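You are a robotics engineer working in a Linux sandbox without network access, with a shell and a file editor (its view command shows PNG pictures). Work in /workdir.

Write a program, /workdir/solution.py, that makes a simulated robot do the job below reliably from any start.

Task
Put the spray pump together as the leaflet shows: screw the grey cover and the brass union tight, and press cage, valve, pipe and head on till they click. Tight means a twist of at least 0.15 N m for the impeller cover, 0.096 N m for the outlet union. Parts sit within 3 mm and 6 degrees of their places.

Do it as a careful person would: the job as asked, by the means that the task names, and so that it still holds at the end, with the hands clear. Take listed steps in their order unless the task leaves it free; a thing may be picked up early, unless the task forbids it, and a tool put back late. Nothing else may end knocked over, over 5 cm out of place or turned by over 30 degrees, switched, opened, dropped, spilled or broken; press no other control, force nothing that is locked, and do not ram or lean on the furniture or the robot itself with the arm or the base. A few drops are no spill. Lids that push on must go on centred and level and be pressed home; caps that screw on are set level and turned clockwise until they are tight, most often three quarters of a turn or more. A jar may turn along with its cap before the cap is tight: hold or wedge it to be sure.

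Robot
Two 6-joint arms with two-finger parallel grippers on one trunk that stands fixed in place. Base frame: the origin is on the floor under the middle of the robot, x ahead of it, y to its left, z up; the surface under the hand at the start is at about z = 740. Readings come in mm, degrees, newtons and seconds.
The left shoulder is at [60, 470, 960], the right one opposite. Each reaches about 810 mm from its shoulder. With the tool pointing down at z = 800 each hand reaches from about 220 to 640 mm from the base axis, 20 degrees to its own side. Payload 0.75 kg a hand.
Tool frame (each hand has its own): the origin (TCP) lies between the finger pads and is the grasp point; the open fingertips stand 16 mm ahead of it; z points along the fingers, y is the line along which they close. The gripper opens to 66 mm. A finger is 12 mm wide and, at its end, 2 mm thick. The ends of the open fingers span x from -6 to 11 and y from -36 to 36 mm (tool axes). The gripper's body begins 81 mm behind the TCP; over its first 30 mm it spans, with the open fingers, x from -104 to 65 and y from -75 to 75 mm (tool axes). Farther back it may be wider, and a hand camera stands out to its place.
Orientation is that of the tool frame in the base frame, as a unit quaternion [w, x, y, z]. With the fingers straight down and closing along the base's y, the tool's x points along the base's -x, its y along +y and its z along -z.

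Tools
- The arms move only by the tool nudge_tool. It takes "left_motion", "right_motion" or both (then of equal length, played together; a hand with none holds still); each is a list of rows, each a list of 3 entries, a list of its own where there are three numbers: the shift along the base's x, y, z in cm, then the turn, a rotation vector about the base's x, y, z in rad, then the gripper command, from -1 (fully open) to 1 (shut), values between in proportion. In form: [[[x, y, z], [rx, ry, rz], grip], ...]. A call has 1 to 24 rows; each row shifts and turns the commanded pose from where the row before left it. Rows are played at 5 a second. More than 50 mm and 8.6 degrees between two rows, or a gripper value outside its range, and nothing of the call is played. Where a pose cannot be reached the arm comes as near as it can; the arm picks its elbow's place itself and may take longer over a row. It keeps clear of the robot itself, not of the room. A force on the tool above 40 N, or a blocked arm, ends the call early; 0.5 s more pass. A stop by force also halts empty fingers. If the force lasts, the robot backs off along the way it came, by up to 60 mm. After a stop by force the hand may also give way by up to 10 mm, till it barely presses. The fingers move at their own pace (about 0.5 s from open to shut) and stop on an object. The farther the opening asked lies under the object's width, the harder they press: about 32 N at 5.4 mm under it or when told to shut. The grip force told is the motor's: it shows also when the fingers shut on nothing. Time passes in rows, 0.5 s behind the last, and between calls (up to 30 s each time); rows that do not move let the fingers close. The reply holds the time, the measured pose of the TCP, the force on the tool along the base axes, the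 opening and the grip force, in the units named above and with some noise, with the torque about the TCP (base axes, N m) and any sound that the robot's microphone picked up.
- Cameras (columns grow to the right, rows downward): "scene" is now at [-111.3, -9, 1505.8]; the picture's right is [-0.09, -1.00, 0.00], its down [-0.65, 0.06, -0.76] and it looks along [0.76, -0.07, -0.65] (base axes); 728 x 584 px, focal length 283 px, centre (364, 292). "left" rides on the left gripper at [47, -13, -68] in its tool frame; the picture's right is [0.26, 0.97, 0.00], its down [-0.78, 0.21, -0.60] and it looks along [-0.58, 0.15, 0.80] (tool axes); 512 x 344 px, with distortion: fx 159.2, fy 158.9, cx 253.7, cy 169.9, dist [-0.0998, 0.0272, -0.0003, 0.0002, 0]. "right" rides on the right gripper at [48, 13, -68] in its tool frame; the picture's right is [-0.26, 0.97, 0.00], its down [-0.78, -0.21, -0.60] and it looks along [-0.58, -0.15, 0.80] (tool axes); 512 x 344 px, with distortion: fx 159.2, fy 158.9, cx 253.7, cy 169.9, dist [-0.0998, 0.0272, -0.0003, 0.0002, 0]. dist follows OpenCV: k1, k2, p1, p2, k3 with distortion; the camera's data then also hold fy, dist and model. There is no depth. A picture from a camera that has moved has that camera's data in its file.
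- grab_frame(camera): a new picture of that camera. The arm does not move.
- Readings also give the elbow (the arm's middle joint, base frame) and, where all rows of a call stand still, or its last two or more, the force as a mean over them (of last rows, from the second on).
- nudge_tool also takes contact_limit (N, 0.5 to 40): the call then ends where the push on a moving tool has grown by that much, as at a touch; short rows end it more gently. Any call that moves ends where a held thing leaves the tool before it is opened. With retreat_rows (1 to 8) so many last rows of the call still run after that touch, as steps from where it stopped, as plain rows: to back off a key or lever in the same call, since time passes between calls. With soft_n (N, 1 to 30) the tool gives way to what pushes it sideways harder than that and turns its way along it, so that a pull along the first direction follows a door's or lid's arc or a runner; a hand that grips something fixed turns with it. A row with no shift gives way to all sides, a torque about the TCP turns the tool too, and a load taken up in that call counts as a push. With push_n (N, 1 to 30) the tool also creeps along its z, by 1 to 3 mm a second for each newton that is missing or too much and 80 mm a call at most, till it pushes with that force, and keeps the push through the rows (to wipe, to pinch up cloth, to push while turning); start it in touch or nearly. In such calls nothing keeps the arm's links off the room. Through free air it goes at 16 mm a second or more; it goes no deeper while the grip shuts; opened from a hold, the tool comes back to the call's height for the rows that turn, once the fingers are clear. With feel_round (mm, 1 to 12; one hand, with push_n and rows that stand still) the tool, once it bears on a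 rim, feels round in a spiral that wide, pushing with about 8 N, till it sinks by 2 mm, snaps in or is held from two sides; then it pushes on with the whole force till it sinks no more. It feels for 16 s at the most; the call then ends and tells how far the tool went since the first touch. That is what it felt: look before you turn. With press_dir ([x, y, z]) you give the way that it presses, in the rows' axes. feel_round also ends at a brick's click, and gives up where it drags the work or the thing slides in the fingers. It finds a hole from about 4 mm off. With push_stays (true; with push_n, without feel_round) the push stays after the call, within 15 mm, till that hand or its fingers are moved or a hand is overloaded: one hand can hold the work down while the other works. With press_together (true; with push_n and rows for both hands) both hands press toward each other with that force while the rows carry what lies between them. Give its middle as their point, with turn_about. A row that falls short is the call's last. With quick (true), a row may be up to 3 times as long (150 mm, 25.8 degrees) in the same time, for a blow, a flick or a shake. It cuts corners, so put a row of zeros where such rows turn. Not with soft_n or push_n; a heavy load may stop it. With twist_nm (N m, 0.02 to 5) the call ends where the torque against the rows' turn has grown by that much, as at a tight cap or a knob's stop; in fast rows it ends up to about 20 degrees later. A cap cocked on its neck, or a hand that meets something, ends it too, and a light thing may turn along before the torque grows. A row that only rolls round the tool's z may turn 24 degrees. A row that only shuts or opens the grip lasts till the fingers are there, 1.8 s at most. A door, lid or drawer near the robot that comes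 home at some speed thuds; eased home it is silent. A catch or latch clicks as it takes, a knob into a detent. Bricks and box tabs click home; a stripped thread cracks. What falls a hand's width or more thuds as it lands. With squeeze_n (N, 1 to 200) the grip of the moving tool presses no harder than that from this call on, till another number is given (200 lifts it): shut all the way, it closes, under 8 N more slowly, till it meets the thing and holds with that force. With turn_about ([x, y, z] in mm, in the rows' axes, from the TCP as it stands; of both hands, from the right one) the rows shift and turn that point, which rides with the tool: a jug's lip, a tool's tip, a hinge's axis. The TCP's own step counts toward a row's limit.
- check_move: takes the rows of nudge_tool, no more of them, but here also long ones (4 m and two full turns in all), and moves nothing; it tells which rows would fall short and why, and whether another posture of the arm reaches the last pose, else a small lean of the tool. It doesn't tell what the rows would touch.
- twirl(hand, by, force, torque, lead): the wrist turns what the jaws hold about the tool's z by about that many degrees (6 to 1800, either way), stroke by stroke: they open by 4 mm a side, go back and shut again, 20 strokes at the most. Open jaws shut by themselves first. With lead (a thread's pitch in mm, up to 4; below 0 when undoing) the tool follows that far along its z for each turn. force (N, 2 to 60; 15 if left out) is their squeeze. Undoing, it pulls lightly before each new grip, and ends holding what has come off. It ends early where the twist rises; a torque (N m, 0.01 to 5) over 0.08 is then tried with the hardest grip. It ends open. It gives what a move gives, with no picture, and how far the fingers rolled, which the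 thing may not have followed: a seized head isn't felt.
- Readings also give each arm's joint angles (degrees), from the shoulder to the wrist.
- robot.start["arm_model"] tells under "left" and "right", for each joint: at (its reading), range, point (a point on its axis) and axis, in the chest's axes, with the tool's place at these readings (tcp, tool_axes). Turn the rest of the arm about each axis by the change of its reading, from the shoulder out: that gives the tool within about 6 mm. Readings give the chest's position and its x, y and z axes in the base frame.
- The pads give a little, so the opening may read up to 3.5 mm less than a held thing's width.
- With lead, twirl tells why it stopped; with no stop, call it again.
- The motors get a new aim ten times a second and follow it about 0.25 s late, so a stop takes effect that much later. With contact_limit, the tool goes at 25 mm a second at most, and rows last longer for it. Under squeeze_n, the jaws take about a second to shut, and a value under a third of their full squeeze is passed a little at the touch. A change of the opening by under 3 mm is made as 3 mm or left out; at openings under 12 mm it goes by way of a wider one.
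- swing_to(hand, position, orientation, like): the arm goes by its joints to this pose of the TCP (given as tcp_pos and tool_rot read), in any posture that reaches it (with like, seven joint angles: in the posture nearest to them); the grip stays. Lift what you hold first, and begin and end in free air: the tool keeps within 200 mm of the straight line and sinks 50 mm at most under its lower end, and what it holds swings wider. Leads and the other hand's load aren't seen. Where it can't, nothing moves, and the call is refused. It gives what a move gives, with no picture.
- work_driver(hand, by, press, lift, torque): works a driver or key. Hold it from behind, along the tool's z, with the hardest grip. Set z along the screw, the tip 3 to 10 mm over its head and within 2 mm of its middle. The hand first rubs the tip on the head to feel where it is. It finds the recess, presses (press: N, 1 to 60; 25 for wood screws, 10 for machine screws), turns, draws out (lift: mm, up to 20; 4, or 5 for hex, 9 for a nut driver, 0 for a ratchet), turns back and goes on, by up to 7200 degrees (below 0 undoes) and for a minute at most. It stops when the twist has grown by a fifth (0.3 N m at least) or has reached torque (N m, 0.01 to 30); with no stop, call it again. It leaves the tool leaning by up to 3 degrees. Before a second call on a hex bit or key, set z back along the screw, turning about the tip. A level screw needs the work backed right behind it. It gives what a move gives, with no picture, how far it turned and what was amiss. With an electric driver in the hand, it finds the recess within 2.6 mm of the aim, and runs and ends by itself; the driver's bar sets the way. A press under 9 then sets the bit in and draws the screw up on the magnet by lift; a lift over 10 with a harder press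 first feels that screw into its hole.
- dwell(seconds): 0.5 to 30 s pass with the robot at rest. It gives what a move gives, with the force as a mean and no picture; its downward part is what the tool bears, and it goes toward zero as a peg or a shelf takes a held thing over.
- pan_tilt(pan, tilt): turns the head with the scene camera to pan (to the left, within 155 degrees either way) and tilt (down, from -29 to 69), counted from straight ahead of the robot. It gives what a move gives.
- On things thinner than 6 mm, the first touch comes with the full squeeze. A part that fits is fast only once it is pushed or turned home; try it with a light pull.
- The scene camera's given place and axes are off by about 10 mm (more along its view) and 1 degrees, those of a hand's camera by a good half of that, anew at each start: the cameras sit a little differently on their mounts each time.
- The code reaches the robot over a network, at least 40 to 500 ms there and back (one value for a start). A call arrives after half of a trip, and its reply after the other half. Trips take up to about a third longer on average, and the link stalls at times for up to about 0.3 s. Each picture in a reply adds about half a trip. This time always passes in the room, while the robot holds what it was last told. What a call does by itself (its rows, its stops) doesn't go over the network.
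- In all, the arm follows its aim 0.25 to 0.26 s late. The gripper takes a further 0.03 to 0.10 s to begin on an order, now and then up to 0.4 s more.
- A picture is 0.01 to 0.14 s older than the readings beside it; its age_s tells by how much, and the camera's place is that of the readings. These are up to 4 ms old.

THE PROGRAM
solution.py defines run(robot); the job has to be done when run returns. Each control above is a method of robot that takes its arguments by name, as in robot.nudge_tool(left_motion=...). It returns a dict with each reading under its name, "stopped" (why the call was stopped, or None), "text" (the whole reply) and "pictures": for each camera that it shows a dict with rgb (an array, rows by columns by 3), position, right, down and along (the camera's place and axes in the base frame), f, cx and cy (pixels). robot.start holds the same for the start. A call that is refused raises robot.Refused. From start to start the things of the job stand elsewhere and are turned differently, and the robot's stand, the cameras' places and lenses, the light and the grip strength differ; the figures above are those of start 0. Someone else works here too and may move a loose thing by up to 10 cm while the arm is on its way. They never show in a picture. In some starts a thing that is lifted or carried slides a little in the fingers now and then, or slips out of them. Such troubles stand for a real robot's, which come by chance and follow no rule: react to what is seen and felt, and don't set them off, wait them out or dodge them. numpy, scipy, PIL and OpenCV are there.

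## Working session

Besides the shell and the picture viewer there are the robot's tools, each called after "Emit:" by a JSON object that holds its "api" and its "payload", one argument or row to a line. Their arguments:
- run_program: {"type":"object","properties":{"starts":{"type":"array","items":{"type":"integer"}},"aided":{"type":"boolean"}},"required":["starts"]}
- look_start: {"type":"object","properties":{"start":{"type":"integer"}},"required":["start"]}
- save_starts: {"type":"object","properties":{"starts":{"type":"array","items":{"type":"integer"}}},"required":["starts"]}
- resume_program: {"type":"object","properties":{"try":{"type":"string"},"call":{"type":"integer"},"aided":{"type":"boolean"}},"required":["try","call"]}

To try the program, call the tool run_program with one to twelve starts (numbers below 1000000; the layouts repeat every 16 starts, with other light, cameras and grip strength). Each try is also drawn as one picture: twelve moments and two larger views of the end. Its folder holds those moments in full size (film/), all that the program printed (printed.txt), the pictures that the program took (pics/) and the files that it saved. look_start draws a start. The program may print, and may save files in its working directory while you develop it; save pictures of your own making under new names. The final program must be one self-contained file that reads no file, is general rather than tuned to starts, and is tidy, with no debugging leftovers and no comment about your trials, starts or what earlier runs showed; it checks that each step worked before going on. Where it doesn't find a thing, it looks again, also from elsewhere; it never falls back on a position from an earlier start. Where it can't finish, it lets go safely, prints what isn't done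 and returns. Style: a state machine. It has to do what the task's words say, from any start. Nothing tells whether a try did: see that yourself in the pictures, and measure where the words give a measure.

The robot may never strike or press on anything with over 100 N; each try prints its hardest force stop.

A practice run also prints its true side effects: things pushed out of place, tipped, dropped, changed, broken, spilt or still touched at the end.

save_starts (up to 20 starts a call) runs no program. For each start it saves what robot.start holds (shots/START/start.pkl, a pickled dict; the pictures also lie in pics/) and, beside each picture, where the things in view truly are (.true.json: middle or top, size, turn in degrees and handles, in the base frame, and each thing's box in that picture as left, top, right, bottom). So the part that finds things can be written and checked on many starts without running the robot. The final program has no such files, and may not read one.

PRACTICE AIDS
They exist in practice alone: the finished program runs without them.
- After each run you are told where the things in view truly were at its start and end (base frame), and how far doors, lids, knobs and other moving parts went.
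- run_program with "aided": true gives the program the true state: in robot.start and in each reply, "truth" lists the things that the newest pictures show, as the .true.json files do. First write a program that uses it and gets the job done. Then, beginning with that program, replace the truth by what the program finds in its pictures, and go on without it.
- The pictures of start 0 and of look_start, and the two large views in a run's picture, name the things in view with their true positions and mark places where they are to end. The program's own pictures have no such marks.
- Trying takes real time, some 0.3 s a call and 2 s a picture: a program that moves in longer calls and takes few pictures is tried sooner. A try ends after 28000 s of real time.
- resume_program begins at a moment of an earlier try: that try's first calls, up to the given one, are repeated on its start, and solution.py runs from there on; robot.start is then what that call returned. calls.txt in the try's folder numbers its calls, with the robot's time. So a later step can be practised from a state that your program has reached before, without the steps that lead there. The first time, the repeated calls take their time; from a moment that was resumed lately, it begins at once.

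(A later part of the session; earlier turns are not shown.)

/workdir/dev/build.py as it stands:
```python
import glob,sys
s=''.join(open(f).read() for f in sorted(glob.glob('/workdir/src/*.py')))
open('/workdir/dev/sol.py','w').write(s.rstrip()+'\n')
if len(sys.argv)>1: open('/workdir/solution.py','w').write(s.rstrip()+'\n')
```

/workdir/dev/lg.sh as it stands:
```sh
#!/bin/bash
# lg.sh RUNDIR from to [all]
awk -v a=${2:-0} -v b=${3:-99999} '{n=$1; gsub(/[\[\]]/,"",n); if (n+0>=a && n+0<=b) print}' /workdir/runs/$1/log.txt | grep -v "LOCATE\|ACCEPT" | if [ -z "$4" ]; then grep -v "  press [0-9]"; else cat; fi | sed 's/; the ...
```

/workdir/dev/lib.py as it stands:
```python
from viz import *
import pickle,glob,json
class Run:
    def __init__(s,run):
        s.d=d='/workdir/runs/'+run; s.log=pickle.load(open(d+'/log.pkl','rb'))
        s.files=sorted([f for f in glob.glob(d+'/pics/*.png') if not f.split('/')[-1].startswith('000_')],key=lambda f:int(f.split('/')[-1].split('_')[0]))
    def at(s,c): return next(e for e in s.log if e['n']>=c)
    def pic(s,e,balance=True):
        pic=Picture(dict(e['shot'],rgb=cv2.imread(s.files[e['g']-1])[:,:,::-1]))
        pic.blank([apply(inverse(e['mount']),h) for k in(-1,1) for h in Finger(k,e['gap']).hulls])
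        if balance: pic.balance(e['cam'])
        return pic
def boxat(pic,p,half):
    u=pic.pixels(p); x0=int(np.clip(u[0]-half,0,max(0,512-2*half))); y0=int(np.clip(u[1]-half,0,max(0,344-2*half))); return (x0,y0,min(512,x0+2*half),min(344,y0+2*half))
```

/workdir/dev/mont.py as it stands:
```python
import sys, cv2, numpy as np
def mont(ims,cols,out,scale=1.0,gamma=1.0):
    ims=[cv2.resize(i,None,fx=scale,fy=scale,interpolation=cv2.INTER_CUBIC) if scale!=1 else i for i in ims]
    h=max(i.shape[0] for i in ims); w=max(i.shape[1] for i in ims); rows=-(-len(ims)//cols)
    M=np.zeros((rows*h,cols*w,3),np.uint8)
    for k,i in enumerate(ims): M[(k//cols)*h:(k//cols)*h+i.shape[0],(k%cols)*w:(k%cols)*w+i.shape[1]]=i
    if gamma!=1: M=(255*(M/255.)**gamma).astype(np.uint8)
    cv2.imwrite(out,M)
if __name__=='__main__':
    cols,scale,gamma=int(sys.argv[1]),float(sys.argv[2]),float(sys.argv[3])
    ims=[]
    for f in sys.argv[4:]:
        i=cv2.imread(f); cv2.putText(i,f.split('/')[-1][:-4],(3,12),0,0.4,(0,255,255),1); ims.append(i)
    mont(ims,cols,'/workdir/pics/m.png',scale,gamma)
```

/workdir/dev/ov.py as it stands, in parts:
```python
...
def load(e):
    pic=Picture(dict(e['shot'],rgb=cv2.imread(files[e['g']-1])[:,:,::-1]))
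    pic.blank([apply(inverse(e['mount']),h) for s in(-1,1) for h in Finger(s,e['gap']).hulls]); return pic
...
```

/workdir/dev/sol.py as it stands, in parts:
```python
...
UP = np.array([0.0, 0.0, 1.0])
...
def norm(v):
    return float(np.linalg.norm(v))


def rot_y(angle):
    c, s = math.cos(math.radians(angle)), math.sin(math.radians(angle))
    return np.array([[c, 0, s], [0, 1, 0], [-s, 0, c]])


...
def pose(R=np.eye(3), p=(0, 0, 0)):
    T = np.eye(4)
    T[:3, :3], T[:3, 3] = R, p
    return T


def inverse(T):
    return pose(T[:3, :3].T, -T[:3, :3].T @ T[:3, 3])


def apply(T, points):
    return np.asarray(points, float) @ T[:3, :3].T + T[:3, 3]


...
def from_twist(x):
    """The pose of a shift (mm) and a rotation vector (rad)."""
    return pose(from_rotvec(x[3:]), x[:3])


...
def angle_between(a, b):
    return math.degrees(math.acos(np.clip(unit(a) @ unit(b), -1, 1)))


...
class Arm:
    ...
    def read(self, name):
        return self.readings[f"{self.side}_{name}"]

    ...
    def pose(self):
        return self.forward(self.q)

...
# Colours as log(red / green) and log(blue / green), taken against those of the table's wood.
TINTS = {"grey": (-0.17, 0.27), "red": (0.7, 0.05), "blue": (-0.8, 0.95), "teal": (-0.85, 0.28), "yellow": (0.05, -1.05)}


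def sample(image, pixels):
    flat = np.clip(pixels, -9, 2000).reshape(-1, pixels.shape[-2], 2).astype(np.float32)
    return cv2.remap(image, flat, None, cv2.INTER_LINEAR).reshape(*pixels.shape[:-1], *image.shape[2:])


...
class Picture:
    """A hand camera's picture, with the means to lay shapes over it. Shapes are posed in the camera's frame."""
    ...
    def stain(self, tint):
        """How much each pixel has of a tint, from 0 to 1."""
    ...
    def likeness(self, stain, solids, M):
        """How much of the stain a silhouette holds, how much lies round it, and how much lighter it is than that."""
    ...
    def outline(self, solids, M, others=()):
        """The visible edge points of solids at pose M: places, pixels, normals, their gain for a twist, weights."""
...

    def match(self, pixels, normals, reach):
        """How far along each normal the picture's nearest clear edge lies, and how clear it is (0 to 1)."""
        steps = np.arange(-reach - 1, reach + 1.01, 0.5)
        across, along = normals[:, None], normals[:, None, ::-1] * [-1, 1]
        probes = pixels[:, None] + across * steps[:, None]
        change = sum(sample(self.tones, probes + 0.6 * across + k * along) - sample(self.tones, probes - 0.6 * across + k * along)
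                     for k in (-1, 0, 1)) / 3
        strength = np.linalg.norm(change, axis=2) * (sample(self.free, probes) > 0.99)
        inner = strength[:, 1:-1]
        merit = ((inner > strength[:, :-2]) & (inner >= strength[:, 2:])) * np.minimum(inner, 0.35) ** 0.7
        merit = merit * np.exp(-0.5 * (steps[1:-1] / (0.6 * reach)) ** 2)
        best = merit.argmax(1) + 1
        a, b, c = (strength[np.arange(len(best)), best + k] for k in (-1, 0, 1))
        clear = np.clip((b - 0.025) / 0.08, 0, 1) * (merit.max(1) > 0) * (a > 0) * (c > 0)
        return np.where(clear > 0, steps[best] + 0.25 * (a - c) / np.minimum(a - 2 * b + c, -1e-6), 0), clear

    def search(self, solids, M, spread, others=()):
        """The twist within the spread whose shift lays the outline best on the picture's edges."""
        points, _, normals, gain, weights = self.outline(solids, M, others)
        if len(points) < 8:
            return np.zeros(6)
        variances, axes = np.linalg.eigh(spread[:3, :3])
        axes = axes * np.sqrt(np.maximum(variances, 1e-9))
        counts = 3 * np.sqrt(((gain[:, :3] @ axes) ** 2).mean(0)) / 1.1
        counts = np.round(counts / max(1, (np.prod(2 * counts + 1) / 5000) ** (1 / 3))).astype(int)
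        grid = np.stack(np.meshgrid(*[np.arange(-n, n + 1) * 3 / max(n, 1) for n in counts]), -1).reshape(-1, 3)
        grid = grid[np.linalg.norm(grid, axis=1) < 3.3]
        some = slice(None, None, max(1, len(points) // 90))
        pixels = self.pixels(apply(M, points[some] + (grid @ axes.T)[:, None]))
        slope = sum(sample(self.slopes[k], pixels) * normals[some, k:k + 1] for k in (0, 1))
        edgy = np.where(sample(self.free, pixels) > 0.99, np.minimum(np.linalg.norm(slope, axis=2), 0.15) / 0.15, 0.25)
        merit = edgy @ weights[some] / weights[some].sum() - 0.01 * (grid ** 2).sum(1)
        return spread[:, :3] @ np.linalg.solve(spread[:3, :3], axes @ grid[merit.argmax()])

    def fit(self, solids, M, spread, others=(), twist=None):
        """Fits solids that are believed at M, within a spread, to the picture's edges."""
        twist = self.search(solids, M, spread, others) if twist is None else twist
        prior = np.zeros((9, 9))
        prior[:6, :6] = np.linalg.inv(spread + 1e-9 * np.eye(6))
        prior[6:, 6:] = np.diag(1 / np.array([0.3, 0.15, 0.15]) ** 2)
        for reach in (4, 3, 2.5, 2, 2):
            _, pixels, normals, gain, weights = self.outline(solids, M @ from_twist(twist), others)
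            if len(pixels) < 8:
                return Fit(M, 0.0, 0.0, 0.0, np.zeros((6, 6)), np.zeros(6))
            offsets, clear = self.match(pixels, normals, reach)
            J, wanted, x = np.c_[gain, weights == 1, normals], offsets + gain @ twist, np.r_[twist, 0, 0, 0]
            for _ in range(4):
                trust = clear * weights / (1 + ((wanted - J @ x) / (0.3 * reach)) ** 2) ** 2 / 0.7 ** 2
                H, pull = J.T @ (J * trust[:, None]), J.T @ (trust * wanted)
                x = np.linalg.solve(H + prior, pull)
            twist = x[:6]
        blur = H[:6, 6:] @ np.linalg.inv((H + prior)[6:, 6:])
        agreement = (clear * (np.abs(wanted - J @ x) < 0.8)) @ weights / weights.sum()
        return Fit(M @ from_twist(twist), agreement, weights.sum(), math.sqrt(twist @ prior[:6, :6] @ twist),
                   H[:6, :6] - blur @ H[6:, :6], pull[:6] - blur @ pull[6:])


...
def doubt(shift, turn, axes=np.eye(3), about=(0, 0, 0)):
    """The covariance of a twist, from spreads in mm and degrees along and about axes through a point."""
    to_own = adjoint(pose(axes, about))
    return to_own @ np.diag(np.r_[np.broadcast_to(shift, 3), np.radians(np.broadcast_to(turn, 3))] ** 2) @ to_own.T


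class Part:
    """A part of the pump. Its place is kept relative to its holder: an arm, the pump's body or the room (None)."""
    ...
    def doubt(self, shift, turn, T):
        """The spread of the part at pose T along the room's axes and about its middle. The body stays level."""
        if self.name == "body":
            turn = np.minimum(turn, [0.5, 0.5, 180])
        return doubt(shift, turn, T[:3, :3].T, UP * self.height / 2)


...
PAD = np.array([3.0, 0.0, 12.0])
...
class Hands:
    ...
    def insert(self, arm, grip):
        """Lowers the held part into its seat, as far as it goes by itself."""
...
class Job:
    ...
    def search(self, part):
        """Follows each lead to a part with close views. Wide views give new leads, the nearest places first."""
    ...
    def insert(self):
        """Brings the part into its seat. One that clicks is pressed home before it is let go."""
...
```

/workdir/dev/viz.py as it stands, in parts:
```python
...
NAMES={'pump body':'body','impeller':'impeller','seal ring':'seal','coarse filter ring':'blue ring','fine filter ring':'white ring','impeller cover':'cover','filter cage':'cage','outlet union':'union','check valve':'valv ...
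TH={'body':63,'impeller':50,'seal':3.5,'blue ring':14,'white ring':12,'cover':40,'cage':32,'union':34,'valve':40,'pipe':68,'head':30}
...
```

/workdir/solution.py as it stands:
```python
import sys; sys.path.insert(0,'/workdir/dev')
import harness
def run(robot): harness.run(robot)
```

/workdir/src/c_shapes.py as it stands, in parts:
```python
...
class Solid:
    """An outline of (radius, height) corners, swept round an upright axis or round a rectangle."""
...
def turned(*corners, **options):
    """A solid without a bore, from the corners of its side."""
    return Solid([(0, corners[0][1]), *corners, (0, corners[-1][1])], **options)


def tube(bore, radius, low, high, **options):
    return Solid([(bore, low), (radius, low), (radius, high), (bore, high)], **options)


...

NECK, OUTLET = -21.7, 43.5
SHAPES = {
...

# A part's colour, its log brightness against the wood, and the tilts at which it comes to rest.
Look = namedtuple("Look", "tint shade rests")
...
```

```bash
cd /workdir; cat /tmp/bash_jobs.1000/f33890a714a5/rc 2>/dev/null; pgrep -af cal2.py; cat /tmp/c1.txt /tmp/c2.txt
```

```text
0
valve 74 old 0.508 init 0.559
valve 0.600 {'r': 10.52, 'b0': 15.79, 'b1': 21.2, 'rb': 0.2, 'z1': 27.74, 'rs': 5.07, 'z2': 39.3, 'rt': 3.54, 'bore': 7.2}
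valve 0.610 {'r': 10.43, 'b0': 15.81, 'b1': 21.2, 'rb': 0.1, 'z1': 27.86, 'rs': 5.42, 'z2': 38.95, 'rt': 3.38, 'bore': 7.2}
valve 0.604 {'r': 10.54, 'b0': 16.06, 'b1': 21.2, 'rb': 0.1, 'z1': 28.11, 'rs': 5.4, 'z2': 39.03, 'rt': 3.38, 'bore': 7.2}
pipe 71 old 0.680 init 0.672
pipe 0.687 {'r': 8.47, 'z1': 56.21, 'rs': 4.4, 'z2': 66.2, 'rt': 3.49}
pipe 0.690 {'r': 8.54, 'z1': 55.86, 'rs': 4.36, 'z2': 66.2, 'rt': 3.44}
pipe 0.692 {'r': 8.61, 'z1': 56.11, 'rs': 4.34, 'z2': 66.2, 'rt': 3.54}
cover 118 old 0.637 init 0.637
cover 0.668 {'R': 26.24, 'z1': 11.62, 'rs': 8.72, 'z2': 39.7, 'rt': 7.5, 'z3': 39.63}
cover 0.669 {'R': 26.24, 'z1': 11.48, 'rs': 8.75, 'z2': 39.88, 'rt': 7.5, 'z3': 39.28}
cover 0.671 {'R': 26.22, 'z1': 11.48, 'rs': 8.82, 'z2': 39.88, 'rt': 7.5, 'z3': 39.23}
cage 141 old 0.807 init 0.807
cage 0.807 {'R': 24.78, 'z1': 30.16, 'z2': 32.0}
cage 0.808 {'R': 24.73, 'z1': 30.21, 'z2': 32.0}
cage 0.806 {'R': 24.72, 'z1': 30.21, 'z2': 32.0}
seal 54 old 0.638 init 0.638
seal 0.654 {'b': 20.19, 'R': 25.65, 'h': 1.3}
seal 0.693 {'b': 19.84, 'R': 25.65, 'h': 0.95}
seal 0.714 {'b': 19.83, 'R': 25.73, 'h': 0.7}
impeller 41 old 0.559 init 0.559
impeller 0.600 {'r': 8.11, 'z0': 24.92, 'R': 14.97, 'z1': 24.0, 'z2': 32.2, 'rs': 4.13, 'rt': 3.74}
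impeller 0.607 {'r': 7.76, 'z0': 24.79, 'R': 14.91, 'z1': 23.65, 'z2': 31.85, 'rs': 4.19, 'rt': 3.75}
impeller 0.613 {'r': 7.51, 'z0': 24.54, 'R': 15.16, 'z1': 23.65, 'z2': 32.1, 'rs': 4.25, 'rt': 3.73}
union 95 old 0.574 init 0.569
union 0.578 {'t0': 4.88, 't1': 6.47, 'z0': 10.2, 'rc': 12.43, 'z1': 21.2, 'rs': 5.88, 'z2': 30.8, 'rt': 5.27}
union 0.594 {'t0': 4.53, 't1': 6.59, 'z0': 9.85, 'rc': 12.46, 'z1': 21.2, 'rs': 5.53, 'z2': 30.8, 'rt': 5.12}
union 0.600 {'t0': 4.53, 't1': 6.59, 'z0': 9.81, 'rc': 12.49, 'z1': 21.2, 'rs': 5.78, 'z2': 30.71, 'rt': 5.37}
head 44 old 0.688 init 0.688
head 0.694 {'r': 8.31, 'z1': 21.01, 'R': 18.98, 'z2': 28.54, 'rt': 13.0}
head 0.691 {'r': 7.96, 'z1': 21.01, 'R': 18.97, 'z2': 28.66, 'rt': 13.0}
head 0.696 {'r': 8.21, 'z1': 21.09, 'R': 18.9, 'z2': 28.76, 'rt': 13.0}
blue ring 64 old 0.693 init 0.693
blue ring 0.692 {'b': 9.3, 'R': 20.62, 'h': 12.83}
blue ring 0.691 {'b': 9.27, 'R': 20.63, 'h': 12.83}
blue ring 0.691 {'b': 9.3, 'R': 20.65, 'h': 12.83}
white ring 56 old 0.721 init 0.721
white ring 0.726 {'b': 9.67, 'R': 20.96, 'h': 11.26}
white ring 0.727 {'b': 9.62, 'R': 20.95, 'h': 11.21}
white ring 0.727 {'b': 9.6, 'R': 20.97, 'h': 11.17}
body 268 old 0.632 init 0.632
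body 0.649 {'nb': 16.42, 'nr': 19.44, 'nt': 62.66, 'ob': 6.6, 'orr': 11.81, 'ot': 55.04, 'ox': 43.31, 'pr': 13.15, 'p0': 5.18, 'p1': 9.08, 'px': 51.1, 'py': 23.16, 'hr': 11.22, 'ht': 51.05, 'hh': 18.06, 'wt': 48.16, 'wy': 5.19}
body 0.648 {'nb': 16.42, 'nr': 19.44, 'nt': 62.31, 'ob': 6.6, 'orr': 11.84, 'ot': 54.9, 'ox': 43.17, 'pr': 13.22, 'p0': 5.07, 'p1': 8.95, 'px': 51.04, 'py': 23.17, 'hr': 11.22, 'ht': 50.7, 'hh': 18.08, 'wt': 48.01, 'wy': 5.19}
body 0.648 {'nb': 16.42, 'nr': 19.44, 'nt': 62.31, 'ob': 6.6, 'orr': 11.84, 'ot': 54.9, 'ox': 43.17, 'pr': 13.22, 'p0': 5.07, 'p1': 8.95, 'px': 51.04, 'py': 23.18, 'hr': 11.3, 'ht': 50.7, 'hh': 18.05, 'wt': 47.99, 'wy': 5.19}
```

```bash
cd /workdir && python3 - <<'E'
import re
p='src/c_shapes.py'; s=open(p).read()
a=s.index('NECK, OUTLET = '); b=s.index("# A part's colour")
s=s[:a]+'''NECK, OUTLET = -21.7, 43.4
SHAPES = {
    "body": [tube(16.4, 19.4, 48, 62.5, x=NECK), tube(6.5, 11.8, 6.5, 55, x=OUTLET),
             turned((13.2, 5.1), (13.2, 9), half=(50.6, 22.7)),
             turned((11.2, 6.5), (11.2, 50.9), x=NECK, half=(17.75, 17.75)),
             turned((2, 6.5), (2, 48), x=20, half=(14, 5.2))],
    "impeller": [turned((7.7, 0), (7.7, 24.6)), turned((15.1, 24.4), (15.1, 24.9)),
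                 turned((14, 24.9), (13, 31.8), sharp=False), turned((4.2, 31.8), (4.2, 49.3), (3.7, 50))],
    "seal": [tube(19.9, 25.7, 0.6, 1.9)],
    "cover": [turned((26.2, 0), (26.2, 11.5), (8.7, 11.5), (8.7, 39.4))],
    "blue ring": [tube(9.3, 20.7, 0, 12.9)],
    "white ring": [tube(9.6, 21.0, 0, 11.2)],
    "cage": [Solid([(0, 0), (24.8, 0), (24.8, 30.1), (0, 32)])],
    "union": [turned((5.2, 0), (6.2, 9), (12.5, 9), (12.5, 21.3), (5.8, 21.3), (5.8, 31.2), (5.2, 34))],
    "valve": [Solid([(0, 12), (7.2, 12), (7.2, 0), (10.5, 0), (10.5, 16), (10.6, 16), (10.6, 21.2), (10.5, 28),
                     (5.3, 28), (5.3, 38.4), (4.3, 40), (0, 40)])],
    "pipe": [turned((8.5, 0), (8.5, 56), (4.4, 56), (4.4, 66.2), (3.5, 68))],
    "head": [Solid([(0, 12), (5.8, 12), (5.8, 0), (8.1, 0), (8.1, 21), (18.9, 21), (18.9, 28.7), (13, 30), (0, 30)])],
}

'''+s[b:]
open(p,'w').write(s)
E
python3 dev/build.py && cat > /tmp/a.py <<'E'
import sys; sys.path.insert(0,'/workdir/dev')
from lib import *
name=sys.argv[1].replace('_',' '); R=Run(sys.argv[2]); part=Part(name,0)
for c in map(int,sys.argv[3:]):
    e=R.at(c); pic=R.pic(e); t=[t for t in e['truth'] if NAMES.get(t['name'])==name][0]
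    tool=inverse(e['mount']); M0=e['fits'][name][0]; pad=tool@pose(p=PAD); out=[]
    for sw in (-20,-10,0,10,20):
        M=pad@pose(rot_y(sw))@inverse(pad)@M0
        sp=doubt([2.5,.7,2.5],[2,5,2],M[:3,:3].T@tool[:3,:3],apply(inverse(M)@tool,PAD))
        f=pic.fit(part.solids,M,sp); l=pic.likeness(pic.stain(part.tint),part.solids,f.pose)
        out.append('%3.0f a%.2f c%.2f'%(angle_between((e['cam']@f.pose)[:3,2],UP),f.agreement,l[0]-l[1]))
    print(e['n'],'true',t['tilt'],'|',' | '.join(out))
E
python3 /tmp/a.py valve 046_start32 691 708 710 712 723 742 776 829 862 899 901 914 956 1050;  python3 /tmp/a.py union 046_start32 538 540 572 574 576 590 602
```

```text
691 true 90 |  92 a0.58 c0.87 |  90 a0.73 c0.87 |  82 a0.48 c0.73 |  77 a0.49 c0.68 |  66 a0.62 c0.73
708 true 90 | 103 a0.31 c0.68 |  89 a0.63 c0.81 |  87 a0.59 c0.81 |  71 a0.46 c0.83 |  62 a0.29 c0.37
710 true 89 | 100 a0.38 c0.67 |  89 a0.72 c0.78 |  81 a0.56 c0.68 |  73 a0.38 c0.74 |  49 a0.38 c0.53
712 true 10 |  19 a0.47 c0.73 |  13 a0.47 c0.79 |   1 a0.46 c0.73 |  13 a0.51 c0.85 |  21 a0.34 c0.49
723 true 10 |  20 a0.34 c0.68 |  10 a0.73 c0.79 |   2 a0.56 c0.81 |  11 a0.44 c0.87 |  20 a0.34 c0.60
742 true 12 |  20 a0.29 c0.71 |   7 a0.56 c0.83 |   2 a0.58 c0.80 |  12 a0.59 c0.79 |  28 a0.43 c0.64
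776 true 14 |  22 a0.32 c0.70 |  13 a0.73 c0.78 |   1 a0.61 c0.79 |  10 a0.59 c0.82 |  22 a0.59 c0.74
829 true 11 |  22 a0.33 c0.65 |  10 a0.67 c0.78 |   2 a0.59 c0.86 |  10 a0.66 c0.91 |  25 a0.37 c0.73
862 true 93 | 111 a0.20 c0.67 |  96 a0.55 c0.84 |  93 a0.81 c0.85 |  80 a0.66 c0.71 |  66 a0.67 c0.69
899 true 90 |  99 a0.44 c0.66 |  93 a0.63 c0.72 |  86 a0.71 c0.72 |  81 a0.64 c0.71 |  61 a0.41 c0.67
901 true 5 |  20 a0.37 c0.71 |   9 a0.50 c0.82 |   4 a0.73 c0.87 |   5 a0.54 c0.93 |  19 a0.28 c0.83
914 true 3 |  17 a0.38 c0.69 |   6 a0.54 c0.86 |   2 a0.70 c0.93 |   3 a0.85 c0.95 |  19 a0.59 c0.96
956 true 3 |  13 a0.41 c0.72 |   7 a0.48 c0.84 |   1 a0.69 c0.92 |   8 a0.57 c0.94 |  19 a0.62 c0.94
1050 true 1 |  24 a0.62 c0.61 |   3 a0.66 c0.50 |   0 a0.82 c0.48 |   3 a0.74 c0.46 |  18 a0.51 c0.36
538 true 80 |  55 a0.48 c0.76 |  71 a0.63 c0.84 |  79 a0.62 c0.86 |  83 a0.62 c0.88 |  98 a0.42 c0.78
540 true 81 |  54 a0.54 c0.74 |  71 a0.58 c0.76 |  81 a0.68 c0.75 |  85 a0.74 c0.76 |  98 a0.50 c0.67
572 true 90 | 103 a0.42 c0.78 |  93 a0.64 c0.91 |  93 a0.64 c0.91 |  79 a0.48 c0.98 |  73 a0.47 c0.98
574 true 90 | 103 a0.52 c0.82 |  92 a0.57 c0.97 |  87 a0.77 c0.96 |  84 a0.70 c0.98 |  73 a0.58 c0.98
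576 true 3 |  16 a0.56 c0.68 |   5 a0.73 c0.80 |   1 a0.72 c0.83 |   9 a0.71 c0.83 |  14 a0.59 c0.79
591 true 4 |  17 a0.55 c0.69 |   6 a0.71 c0.80 |   4 a0.66 c0.83 |   8 a0.78 c0.84 |  14 a0.60 c0.78
602 true 0 |  13 a0.38 c0.65 |   6 a0.61 c0.70 |   1 a0.73 c0.70 |   3 a0.66 c0.66 |  14 a0.67 c0.67
```

```bash
cd /workdir && cp dev/sol.py dev/sol_old.py && python3 - <<'E'
p='src/d_sight.py'; s=open(p).read()
a=s.index('    def match(self'); b=s.index('    def search(self')
s=s[:a]+'''    def profile(self, pixels, normals, reach):
        """Steps along the normals, how much the picture changes at each, and how clear an edge peaks there (0 to 1)."""
        steps = np.arange(-reach - 1, reach + 1.01, 0.5)
        across, along = normals[:, None], normals[:, None, ::-1] * [-1, 1]
        probes = pixels[:, None] + across * steps[:, None]
        change = sum(sample(self.tones, probes + 0.6 * across + k * along) - sample(self.tones, probes - 0.6 * across + k * along)
                     for k in (-1, 0, 1)) / 3
        strength = np.linalg.norm(change, axis=2) * (sample(self.free, probes) > 0.99)
        before, at, after = strength[:, :-2], strength[:, 1:-1], strength[:, 2:]
        peaks = (at > before) & (at >= after) & (before > 0) & (after > 0)
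        return steps, strength, np.pad(peaks * np.clip((at - 0.025) / 0.08, 0, 1), ((0, 0), (1, 1)))

    def match(self, pixels, normals, reach):
        """How far along each normal the picture's nearest clear edge lies, and how clear it is."""
        steps, strength, clear = self.profile(pixels, normals, reach)
        merit = (clear > 0) * np.minimum(strength, 0.35) ** 0.7 * np.exp(-0.5 * (steps / (0.6 * reach)) ** 2)
        rows, best = np.arange(len(pixels)), merit[:, 1:-1].argmax(1) + 1
        a, b, c = (strength[rows, best + k] for k in (-1, 0, 1))
        return np.where(clear[rows, best] > 0, steps[best] + 0.25 * (a - c) / np.minimum(a - 2 * b + c, -1e-6), 0), clear[rows, best]

'''+s[b:]
a=s.index('    def fit(self')
s=s[:a]+'''    def explore(self, solids, M, spread, others, twist):
        """The best of many twists about a first one, each rated by the edges that lie along the outline's normals."""
        _, pixels, normals, gain, weights = self.outline(solids, M @ from_twist(twist), others)
        if len(pixels) < 8:
            return twist
        some = slice(None, None, max(1, len(pixels) // 70))
        steps, _, clear = self.profile(pixels[some], normals[some], 10)
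        gain, weights, prior = gain[some], weights[some] / weights[some].sum(), np.linalg.inv(spread + 1e-9 * np.eye(6))
        cloud = np.linalg.cholesky(np.linalg.inv(prior / 1.4 ** 2 + gain.T @ (gain * weights[:, None]) / 2.0 ** 2)).T
        best = twist[None]
        for width, scatter, kept in ((1.3, 1.0, 30), (0.9, 0.3, 10), (0.7, 0.12, 1)):
            edgy = (clear[:, None] * np.exp(-0.5 * ((steps[:, None] - steps) / width) ** 2)).max(2)
            tries = np.vstack([best, np.resize(best, SCATTER.shape) + scatter * SCATTER @ cloud])
            at = np.clip(((tries - twist) @ gain.T - steps[0]) * 2 + 0.5, 0, len(steps) - 1).astype(int)
            merit = edgy[np.arange(len(gain)), at] @ weights - 0.012 * ((tries @ prior) * tries).sum(1)
            best = tries[np.argsort(-merit)[:kept]]
        return best[0]

'''+s[a:]
s=s.replace('''        twist = self.search(solids, M, spread, others) if twist is None else twist
''','''        if twist is None:
            twist = self.explore(solids, M, spread, others, self.search(solids, M, spread, others))
''').replace('for reach in (4, 3, 2.5, 2, 2):','for reach in (2.5, 2, 2, 2):')
s=s.replace('''"yellow": (0.05, -1.05)}
''','''"yellow": (0.05, -1.05)}
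SCATTER = np.random.default_rng(0).normal(size=(2400, 6))
''')
open(p,'w').write(s)
E
python3 dev/build.py && cat > dev/evfit.py <<'E'
"tilt error of fits from perturbed priors, old engine against new"
from lib import *
import sol_old,time
rng=np.random.default_rng(1); res={}
for r in sys.argv[1:]:
    R=Run(r)
    for e in R.log[::2]:
        for name,f in e['fits'].items():
            t=[t for t in e['truth'] or [] if NAMES.get(t['name'])==name]
            if name=='body' or not t or f[4]<.65 or f[2]<25 or name not in e['parts']: continue
            M=f[0]; c=apply(M,[0,0,TH[name]/2])
            if norm(c)>(115 if t[0]['tilt']<40 else 190): continue
            pic=R.pic(e,False); tc=inverse(e['cam']); ot=[(SHAPES[n],tc@T) for n,T in e['parts'].items() if n!=name and norm(T[:3,3]-(e['cam']@M)[:3,3])<130]
            sp=doubt(2,5,about=UP*TH[name]/2); M1=M@from_twist(np.linalg.cholesky(sp)@rng.normal(size=6)); row=[]
            old=sol_old.Picture.__new__(sol_old.Picture); old.__dict__=pic.__dict__; sol_old.Solid=Solid
            for P in (old,pic):
                t0=time.process_time(); g=P.fit(SHAPES[name],M1,sp,ot); row+=[abs(angle_between((e['cam']@g.pose)[:3,2],UP)-t[0]['tilt']),g.agreement,time.process_time()-t0]
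            res.setdefault(name,[]).append(row)
for n,v in res.items():
    v=np.array(v); print('%-10s n%3d'%(n,len(v)),' | '.join('err med %.1f p90 %.1f agr %.2f %.0fms'%(*np.percentile(v[:,k],[50,90]),v[:,k+1].mean(),1e3*v[:,k+2].mean()) for k in (0,3)))
E
cd dev && OMP_NUM_THREADS=1 python3 evfit.py 046_start32 046_start35
```

```text
valve      n 41 err med 3.4 p90 8.0 agr 0.54 21ms | err med 1.1 p90 7.8 agr 0.64 24ms
impeller   n 14 err med 2.9 p90 12.7 agr 0.53 23ms | err med 3.0 p90 14.7 agr 0.66 27ms
seal       n 10 err med 1.0 p90 3.3 agr 0.77 21ms | err med 0.8 p90 1.7 agr 0.78 26ms
cover      n 32 err med 3.1 p90 13.6 agr 0.70 22ms | err med 2.7 p90 7.4 agr 0.75 25ms
blue ring  n 16 err med 5.0 p90 10.0 agr 0.70 15ms | err med 4.1 p90 9.8 agr 0.72 18ms
white ring n 10 err med 1.8 p90 2.7 agr 0.75 19ms | err med 1.8 p90 2.7 agr 0.74 23ms
cage       n 35 err med 1.6 p90 6.7 agr 0.78 22ms | err med 1.2 p90 5.3 agr 0.83 25ms
union      n 30 err med 3.0 p90 6.7 agr 0.67 17ms | err med 2.3 p90 6.1 agr 0.70 20ms
pipe       n 16 err med 3.7 p90 10.3 agr 0.65 24ms | err med 2.3 p90 7.7 agr 0.73 28ms
head       n 11 err med 2.4 p90 13.0 agr 0.77 16ms | err med 2.2 p90 12.4 agr 0.77 18ms
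```

```bash
cd /workdir; dev/lg.sh 046_start35 736 945 | cut -c1-150
```

```text
[737] adopt valve est[499 -340 753]/82/69 true[498 -337 753]/83/67
[737] ASSESS valve est[499 -340 753]/82/69 true[498 -337 753]/83/67
[737] FETCH valve t=1023
[737] hold right slant -50 cost 21 direct 20
[754] took gap 19.9 F 2.0 pad[0.8 -0 23.1] axis[46 -0 -34] valv 0.51/53/1.2
[756] held gap 19.9 F -2.7 est[497 -341 790]/84/67 true[496 -337 791]/83/70 pad[1 -0.3 22.9] axis[46 0 -34] valv 0.61/51/0.6
[756] INSERT valve t=1049
[759] held gap 19.9 F 0.1 est[1.8 3.6 112]/2 true[1.7 4.7 112]/1 pad[0.3 -0.1 22.5] axis[47 0 -33] valv 0.52/53/1.3 body 0.66/48/2.0
[784] touch F [2 -1.8 4.7] short by [0.6 -0.1 1.7]
[785] held gap 19.9 F 4.7 est[0.8 -1 78.1]/0 true[0.7 -0.3 78]/4 pad[0.9 -0.5 21.6] axis[47 1 -32] valv 0.62/52/0.4 body 0.89/40/0.7 unio 0.88/18/0.9
[791] ! heard: snap
[798] ASSESS valve est[0.8 -1.5 69.4]/2 true[1 0 70]/2
[802] adopt pipe est[601 -211 782]/0/-1 true[602 -208 783]/0/-178
[802] ASSESS pipe est[601 -211 782]/0/-1 true[602 -208 783]/0/-178
[802] FETCH pipe t=1113
[802] hold right slant 20 cost 3 direct 44
[825] took gap 15.6 F 2.1 pad[-0.1 -0.1 40.2] axis[-19 -1 -54] pipe 0.83/60/1.0
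[827] held gap 15.6 F -1.3 est[603 -210 816]/1/-10 true[602 -208 817]/1/-178 pad[-0.1 -0.1 40.2] axis[-19 -1 -54] pipe 0.80/60/0.2
[827] INSERT pipe t=1143
[829] held gap 15.6 F -0.8 est[-1.5 1.1 142.1]/1 true[-2 3 142]/2 pad[-0.4 0.2 40.3] axis[-20 -0 -53] pipe 0.83/60/0.8 body 0.82/166/1.0
[834] adopt valve est[-4.2 -8.2 78.9]/13 true[1 0 70]/2
[857] touch F [-0.5 0.4 4.6] short by [0 0.4 5]
[858] unseen valve valv 0.65/46/1.6
[858] held gap 15.6 F 4.6 est[-7.3 -12 109.1]/3 true[-7 -11 109]/3 pad[-0 -0 40.2] axis[-20 -1 -53] pipe 0.82/59/0.7 body 0.74/160/0.2 valv 0.65/46/1.
[865] adopt valve est[0.2 -2.8 70.3]/2 true[1 0 70]/2
[882] touch F [-1.3 -0.9 4.3] short by [-0.9 1.2 5.3]
[883] held gap 15.6 F 4.3 est[0.2 -2.2 109.3]/1 true[1 -1 109]/2 pad[0.4 0.1 40.1] axis[-21 -1 -53] pipe 0.75/61/0.7 body 0.74/163/0.3 valv 0.73/62/0.
[916] unseen valve valv 0.61/43/1.0
[916] held gap 15.6 F 1.9 est[1.2 -3.5 104.2]/1 true[1.3 -0.7 103]/1 pad[0.5 0.2 39.9] axis[-20 -0 -53] pipe 0.77/61/0.5 body 0.68/160/2.0 valv 0.61/4
[919] touch F [-3.2 -2.1 5.3] short by [0.1 -0.1 3.5]
[926] ! heard: snap
[933] ASSESS pipe est[0 -0.4 98.2]/1 true[0.9 0.9 97]/1
[938] adopt head est[566 -316 764]/1/44 true[564 -314 764]/0/-28
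[938] ASSESS head est[566 -316 764]/1/44 true[564 -314 764]/0/-28
[938] FETCH head t=1273
[938] hold right slant 0 cost 0 direct 25.5
```

```bash
cd /workdir && dev/lg.sh 046_start32 138 445 | cut -c1-130 | grep -v "ASSESS\|FETCH\|INSERT\|adopt"; echo; dev/lg.sh 046_start35 322 480 | cut -c1-130| grep -v "ASSESS\|FETCH\|INSERT\|adopt"
```

```text
[143] hold left slant 10 cost 5 direct 1.0
[158] took gap 50.4 F 3.4 pad[0.8 -0.5 1.2] axis[-10 -0 -56] seal 0.85/96/0.2
[160] held gap 50.4 F -1.8 est[533 206 798]/2/170 true[527 204 797]/2/-179 pad[0.4 -0.1 3.1] axis[-9 -1 -56] seal 0.81/97/2.7
[162] held gap 50.4 F -0.7 est[0.5 -2.7 93.9]/1 true[1 -2.7 94.2]/2 pad[0.5 -0.1 3.8] axis[-9 -0 -56] seal 0.57/97/1.0 body 0.60/2
[175] held gap 50.4 F 2.1 est[0.3 0 59.2]/2 true[1 0.3 59.2]/1 pad[0.7 -0.1 3.2] axis[-10 1 -56] seal 0.76/76/1.1 body 0.58/192/0.
[186] hold left slant 0 cost 0 direct 28
[205] took gap 16.8 F 1.7 pad[-0.4 -0 28.8] axis[1 -0 -57] cove 0.65/51/0.3
[207] held gap 16.8 F -1.6 est[504 304 806]/2/157 true[498 302 805]/1/16 pad[-0.5 0 29.2] axis[1 -1 -57] cove 0.69/51/0.6
[209] held gap 16.8 F -0.7 est[-0.4 -0.5 94.3]/2 true[1 -0.7 93]/2 pad[-0.6 0.4 29.2] axis[-1 -1 -57] cove 0.79/50/1.1 body 0.64/1
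[226] touch F [0.2 0.2 7.2] short by [-0 0.1 2.2]
[227] held gap 16.8 F 7.2 est[0.5 0.5 61.6]/0 true[0.6 0.3 61]/1 pad[-0.6 0.4 29.1] axis[-0 -1 -57] cove 0.77/50/0.4 body 0.70/104
[235] SCREW cover t=386
[303] ! stopped in row 13 (left hand): the torque grew by the amount asked
[306] tighten 0.63 q5 -21
[317] hold left slant -30 cost 12 direct 8.5
[337] took gap 39.2 F 0.9 pad[1.2 -0.8 8.4] axis[30 1 -49] blue 0.47/59/0.9
[339] held gap 39.2 F -2.0 est[636 144 787]/2/-62 true[630 142 786]/1/139 pad[0.9 -0.6 8.3] axis[30 -0 -48] blue 0.65/60/1.0
[341] held gap 39.2 F 0.9 est[1.9 -6.4 133.4]/2 true[2.1 -7.1 132]/2 pad[1.3 -0.4 7.9] axis[30 -0 -48] blue 0.57/60/0.8 body 0.63/
[368] held gap 38.8 F 2.4 est[1.9 -1.1 91.4]/2 true[1.1 -0.1 94]/6 pad[0.3 -0.5 7.5] axis[29 -0 -49] blue 0.34/48/1.6 body 0.62/13
[386] hold left slant 20 cost 4 direct 7.5
[403] took gap 40.8 F 2.5 pad[0.4 0.1 9.3] axis[-19 -1 -54] whit 0.76/68/0.9
[405] held gap 40.8 F -1.5 est[616 208 790]/2/119 true[610 205 791]/0/-178 pad[0.7 0.6 9.6] axis[-19 1 -54] whit 0.76/67/0.9
[407] held gap 40.8 F -0.6 est[2.6 -5.1 139.9]/2 true[2.1 -4.1 141]/0 pad[1.1 0.7 10.2] axis[-18 -0 -54] whit 0.75/67/1.0 body 0.6
[436] held gap 40.8 F 1.3 est[-0.3 3.1 91.4]/1 true[0.1 3.9 92]/13 pad[1 0.5 10.5] axis[-17 0 -54] whit 0.33/58/0.6 body 0.71/142/

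[340] took gap 40.9 F 1.7 pad[-0.2 1.1 7.4] axis[-30 0 -49] blue 0.80/57/0.5
[342] held gap 40.7 F -2.1 est[594 66 790]/0/-66 true[590 69 789]/1/172 pad[-0 0.7 7.2] axis[-29 0 -49] blue 0.87/56/0.9
[344] unseen blue ring blue 0.47/51/3.3
[344] TROUBLE insert it is not in the hand
[344] RECOVER blue ring est[-0.8 -2.2 127.9]/1 true[132.1 -14.1 0]/0
[346] unseen blue ring blue 0.31/57/1.6
[352] unseen blue ring blue 0.37/57/2.9
[354] unseen blue ring blue 0.47/43/2.9
[357] unseen blue ring blue 0.47/49/2.6
[363] hold left slant -10 cost 4 direct 8.5
[379] ! stopped in row 3 (left hand): the held thing left the tool
[381] took gap 38.8 F 3.9 pad[0.4 0.5 6.6] axis[9 -2 -56] blue 0.63/65/1.1
[383] held gap 38.6 F -2.8 est[419 12 772]/3/3 true[416 14 772]/0/167 pad[0.1 0.8 6.3] axis[10 -3 -56] blue 0.57/64/1.1
[385] held gap 38.6 F 1.0 est[-0.7 3.2 124.4]/1 true[-0.9 1.9 125]/3 pad[0.8 0.9 6.3] axis[11 -3 -56] blue 0.66/64/1.1 body 0.73/1
[412] held gap 38.4 F 1.4 est[-1.2 1 91.8]/2 true[-0.9 0.9 93]/3 pad[0.4 1.4 5.9] axis[12 -4 -56] blue 0.75/61/1.6 body 0.63/147/0
[431] hold left slant 10 cost 3 direct 7.5
[448] took gap 40.7 F 1.5 pad[-0.9 0.4 7.6] axis[-10 2 -56] whit 0.86/66/1.2
[450] held gap 40.7 F -1.6 est[584 200 792]/2/121 true[579 203 792]/0/10 pad[-1 0.4 7.8] axis[-10 2 -56] whit 0.85/66/0.4
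[452] held gap 40.7 F -1.9 est[1.4 -0.2 128.5]/2 true[1.1 0.9 129]/2 pad[-1.1 0.5 8.3] axis[-9 1 -56] whit 0.75/67/0.8 body 0.61/1
[469] held gap 40.7 F 1.3 est[-0.9 0.7 90.3]/3 true[-0.9 0.9 90]/9 pad[-0.7 0.4 8.7] axis[-6 1 -57] whit 0.49/60/1.6 body 0.74/110
```

```bash
cd /workdir && python3 - <<'E'
import pickle,numpy as np
np.set_printoptions(precision=2,suppress=True,linewidth=200)
for r,rs in (('32',((298,310),(670,682))),('35',((305,320),(715,732)))):
    T=pickle.load(open(f'runs/046_start{r}/trace.pkl','rb'))
    for k,e in enumerate(T):
        if 'tighten' in e['who'] or (k+2<len(T) and 'tighten' in T[k+1]['who']):
            print(r,e['n'],e['who'],'q5 %.1f>%.1f cmd %.1f'%(e['q0'][5],e['q1'][5],e['cmds'][-1][5]),'Mz %.2f'%e['M'][2],'Fz %.0f'%e['F'][2],e['gap'],(e['stop'] or '')[:30])
E
sed -n 1,3p runs/046_start32/calls.txt; grep -n "^30[2-6]\b" runs/046_start32/calls.txt | cut -c1-300
```

```text
32 305 press<f q5 -23.5>-23.7 cmd -23.5 Mz 0.07 Fz 20 50.4 
32 306 roll<tighten q5 -23.7>-22.2 cmd -20.5 Mz 0.63 Fz 20 50.4 
32 674 press<f q5 50.9>50.9 cmd 50.9 Mz 0.00 Fz 20 24.4 
32 675 roll<tighten q5 50.9>53.1 cmd 53.9 Mz 0.31 Fz 18 24.4 
32 676 roll<tighten q5 53.1>54.2 cmd 54.9 Mz 0.33 Fz 17 24.8 
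35 305 press<f q5 -24.7>-24.7 cmd -24.7 Mz 0.09 Fz 19 50.7 
35 306 roll<tighten q5 -24.7>-23.4 cmd -21.7 Mz 0.63 Fz 18 50.7 
35 722 press<f q5 31.9>31.9 cmd 32.1 Mz -0.03 Fz 19 24.1 
35 723 roll<tighten q5 31.9>34.6 cmd 35.1 Mz 0.21 Fz 19 24.1 
35 724 roll<tighten q5 34.6>36.9 cmd 38.1 Mz 0.36 Fz 19 24.3 
35 725 roll<tighten q5 36.9>38.0 cmd 39.1 Mz 0.38 Fz 18 24.3 
1 0.9 s swing_to
2 3.8 s nudge_tool
3 5.2 s nudge_tool
302:302 497.8 s nudge_tool
303:303 501.6 s nudge_tool
304:304 502.5 s swing_to
305:305 504.1 s nudge_tool
306:306 505.5 s nudge_tool
```

```bash
cd /workdir && python3 - <<'E'
import json,glob,sys
sys.path.insert(0,'dev')
from viz import NAMES
for k in range(16):
    T={}
    for f in glob.glob(f'shots/{k}/**/*.true.json',recursive=True):
        d=json.load(open(f)); d=d if isinstance(d,list) else d.get('things',d)
        for t in d: T[t['name']]=t
    print(k,' | '.join('%s %s %s'%(n[:14],[int(x) for x in (t.get('centre') or t.get('top'))[:2]],[int(x) for x in t['size']]) for n,t in T.items() if n not in NAMES and 'board' not in n))
E
cat dev/lay.py | head -20; python3 dev/lay.py | cut -c1-220
```

```text
0 folded yellow  [570, 776] [180, 199, 20]
1 folded yellow  [570, 777] [180, 199, 20]
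2 
3 folded yellow  [570, 776] [180, 199, 20]
4 
5 folded yellow  [570, 777] [180, 199, 20] | pump leaflet [790, -20] [420, 193, 265]
6 
7 folded yellow  [570, 776] [180, 199, 20]
8 
9 
10 
11 
12 
13 
14 
15 folded yellow  [570, 776] [180, 199, 20]
from viz import *
import json,glob
def truth(s):
    out={}
    for f in glob.glob('/workdir/shots/%d/**/*.true.json'%s,recursive=True):
        d=json.load(open(f)); d=d if isinstance(d,list) else d.get('things',d)
        for t in d: out[t['name']]=t
    return out
if __name__=='__main__':
  for s in range(16):
    t=truth(s); 
    print(s,' '.join('%s %d,%d%s'%(NAMES.get(k,k[:6])[:4],*v['centre'][:2],('/t%d/y%d'%(v['tilt'],v['yaw']) if v['tilt']>3 or k in('pump body','filter board','riser board') else '')) for k,v in sorted(t.items(),key=lambda kv:kv[0]) if k in NAMES or 'board' in k))
  t=truth(0); print([k for k in t]); print(t['filter board'],t['riser board'],[v for k,v in t.items() if 'leaf' in k])
0 valv 522,-140/t90/y80 blue 634,140 filt 569,205/t0/y-88 cage 627,303 whit 611,206 impe 560,102 cove 500,301 unio 509,-301/t80/y124 body 536,-64/t0/y121 rise 557,-253/t0/y-96 pipe 598,-219 seal 527,204 head 579,-268
1 valv 510,-345/t90/y-75 blue 650,70/t18/y165 cage 625,272 whit 634,195 impe 515,83 cove 540,310 unio 535,-162/t100/y172 body 547,-74/t0/y-175 pipe 597,-211 seal 523,199 head 562,-307
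2 valv 492,-316/t90/y-91 blue 590,167 filt 559,186/t0/y-90 cage 583,266 whit 462,111/t17/y84 impe 450,46/t75/y-44 cove 466,287/t16/y172 unio 502,-256/t90/y-158 body 534,-98/t0/y-13 rise 555,-255/t0/y-87 pipe 591,-215 sea
3 valv 498,-337/t83/y158 blue 592,68 cage 596,285 whit 579,202 impe 481,110 cove 517,269 unio 547,-190/t90/y162 body 593,-45/t0/y16 rise 559,-249/t0/y-90 pipe 597,-211 seal 517,186 head 557,-314
4 valv 412,-280/t90/y-8 blue 590,112 filt 557,196/t0/y-96 cage 642,265 whit 582,199 impe 507,121 cove 531,312 unio 549,-229/t90/y88 body 550,-69/t0/y30 rise 552,-232/t0/y-89 pipe 590,-194 seal 515,201 head 622,-296
5 valv 564,-266/t90/y-54 blue 592,169 filt 559,186/t0/y-90 cage 614,287 whit 475,100 impe 546,102 cove 517,269 unio 642,-219/t90/y-144 body 601,-80/t0/y-21 rise 556,-260/t0/y-87 pipe 592,-220 seal 517,186 head 572,-318
6 valv 552,-263/t90/y13 blue 573,91 filt 559,186/t0/y-90 cage 601,269 whit 622,160 impe 465,91 cove 517,269 unio 568,-203/t90/y-3 body 525,-106/t0/y170 rise 563,-250/t0/y-93 pipe 603,-214 seal 517,186 head 720,-198/t180/
7 valv 509,-246/t90/y44 blue 639,80 cage 625,290 whit 600,178 impe 485,84 cove 508,258 unio 499,-187/t90/y-162 body 509,-32/t0/y136 pipe 607,-217 seal 516,181 head 570,-268
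8 valv 536,-143/t90/y-105 blue 639,135 filt 557,199/t0/y-87 cage 630,295 whit 629,207 impe 486,113 cove 528,302 unio 498,-261/t90/y96 body 594,-25/t0/y-9 rise 559,-249/t0/y-90 pipe 597,-211 seal 515,197 head 567,-306
9 valv 615,-303/t90/y-3 blue 637,111/t20/y-110 filt 553,191/t0/y-96 cage 637,315/t13/y-110 whit 576,187 impe 503,116 cove 479,281 unio 502,-252/t90/y-136 body 525,-53/t0/y122 rise 559,-261/t0/y-106 pipe 606,-234 seal 511
10 valv 494,-331/t90/y-38 blue 607,134 filt 576,226/t0/y-80 cage 603,315 whit 626,246 impe 529,112 cove 489,297 unio 508,-173/t90/y70 body 538,-60/t0/y-37 rise 565,-260/t0/y-87 pipe 601,-220 seal 534,219 head 580,-312
11 valv 633,-317/t115/y3 blue 631,65 filt 551,179/t0/y-87 cage 587,290 whit 630,198 impe 546,79 cove 505,260 unio 608,-240/t90/y-89 body 587,-41/t0/y-39 rise 556,-241/t0/y-78 pipe 585,-196 seal 509,177 head 486,-166
12 valv 552,-189/t90/y-120 blue 625,163 filt 559,186/t0/y-90 cage 573,277 whit 653,267/t19/y-89 impe 557,130 cove 466,280/t19/y-116 unio 420,-415/t90/y-130 body 509,-56/t0/y177 rise 559,-249/t0/y-90 pipe 597,-211 seal 51
13 valv 472,-400/t90/y93 blue 603,27 filt 547,132/t0/y-92 cage 608,262/t16/y158 whit 637,111/t23/y89 impe 503,54 cove 472,245/t17/y17 unio 551,-312/t90/y155 body 574,-93/t0/y66 rise 556,-300/t0/y-92 pipe 596,-263 seal 50
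14 valv 544,-302/t90/y98 blue 636,88 filt 557,188/t0/y-87 cage 645,295/t15/y-111 whit 596,208 impe 550,103 cove 475,259 unio 550,-264/t90/y5 body 599,-57/t0/y37 rise 551,-256/t0/y-91 pipe 590,-219 seal 515,186 head 603,-
15 valv 468,-244/t83/y90 blue 622,155 cage 605,304 whit 465,90/t19/y20 impe 553,112 cove 497,320/t15/y-139 unio 553,-210/t90/y165 body 559,-48/t0/y131 pipe 591,-211 seal 517,186 head 506,-289
['pump body', 'impeller', 'seal ring', 'coarse filter ring', 'fine filter ring', 'impeller cover', 'filter cage', 'outlet union', 'check valve', 'riser pipe', 'spray head', 'folded yellow t-shirt', 'riser board', 'filter
{'name': 'filter board', 'centre': [569.0, 205.0, 752.0], 'size': [240.0, 170.0, 24.0], 'yaw': -88.0, 'tilt': 0, 'foot_top_z': [740.0, 763.0], 'box': [-117, 113, 39, 143]} {'name': 'riser board', 'centre': [557.0, -253.0
```

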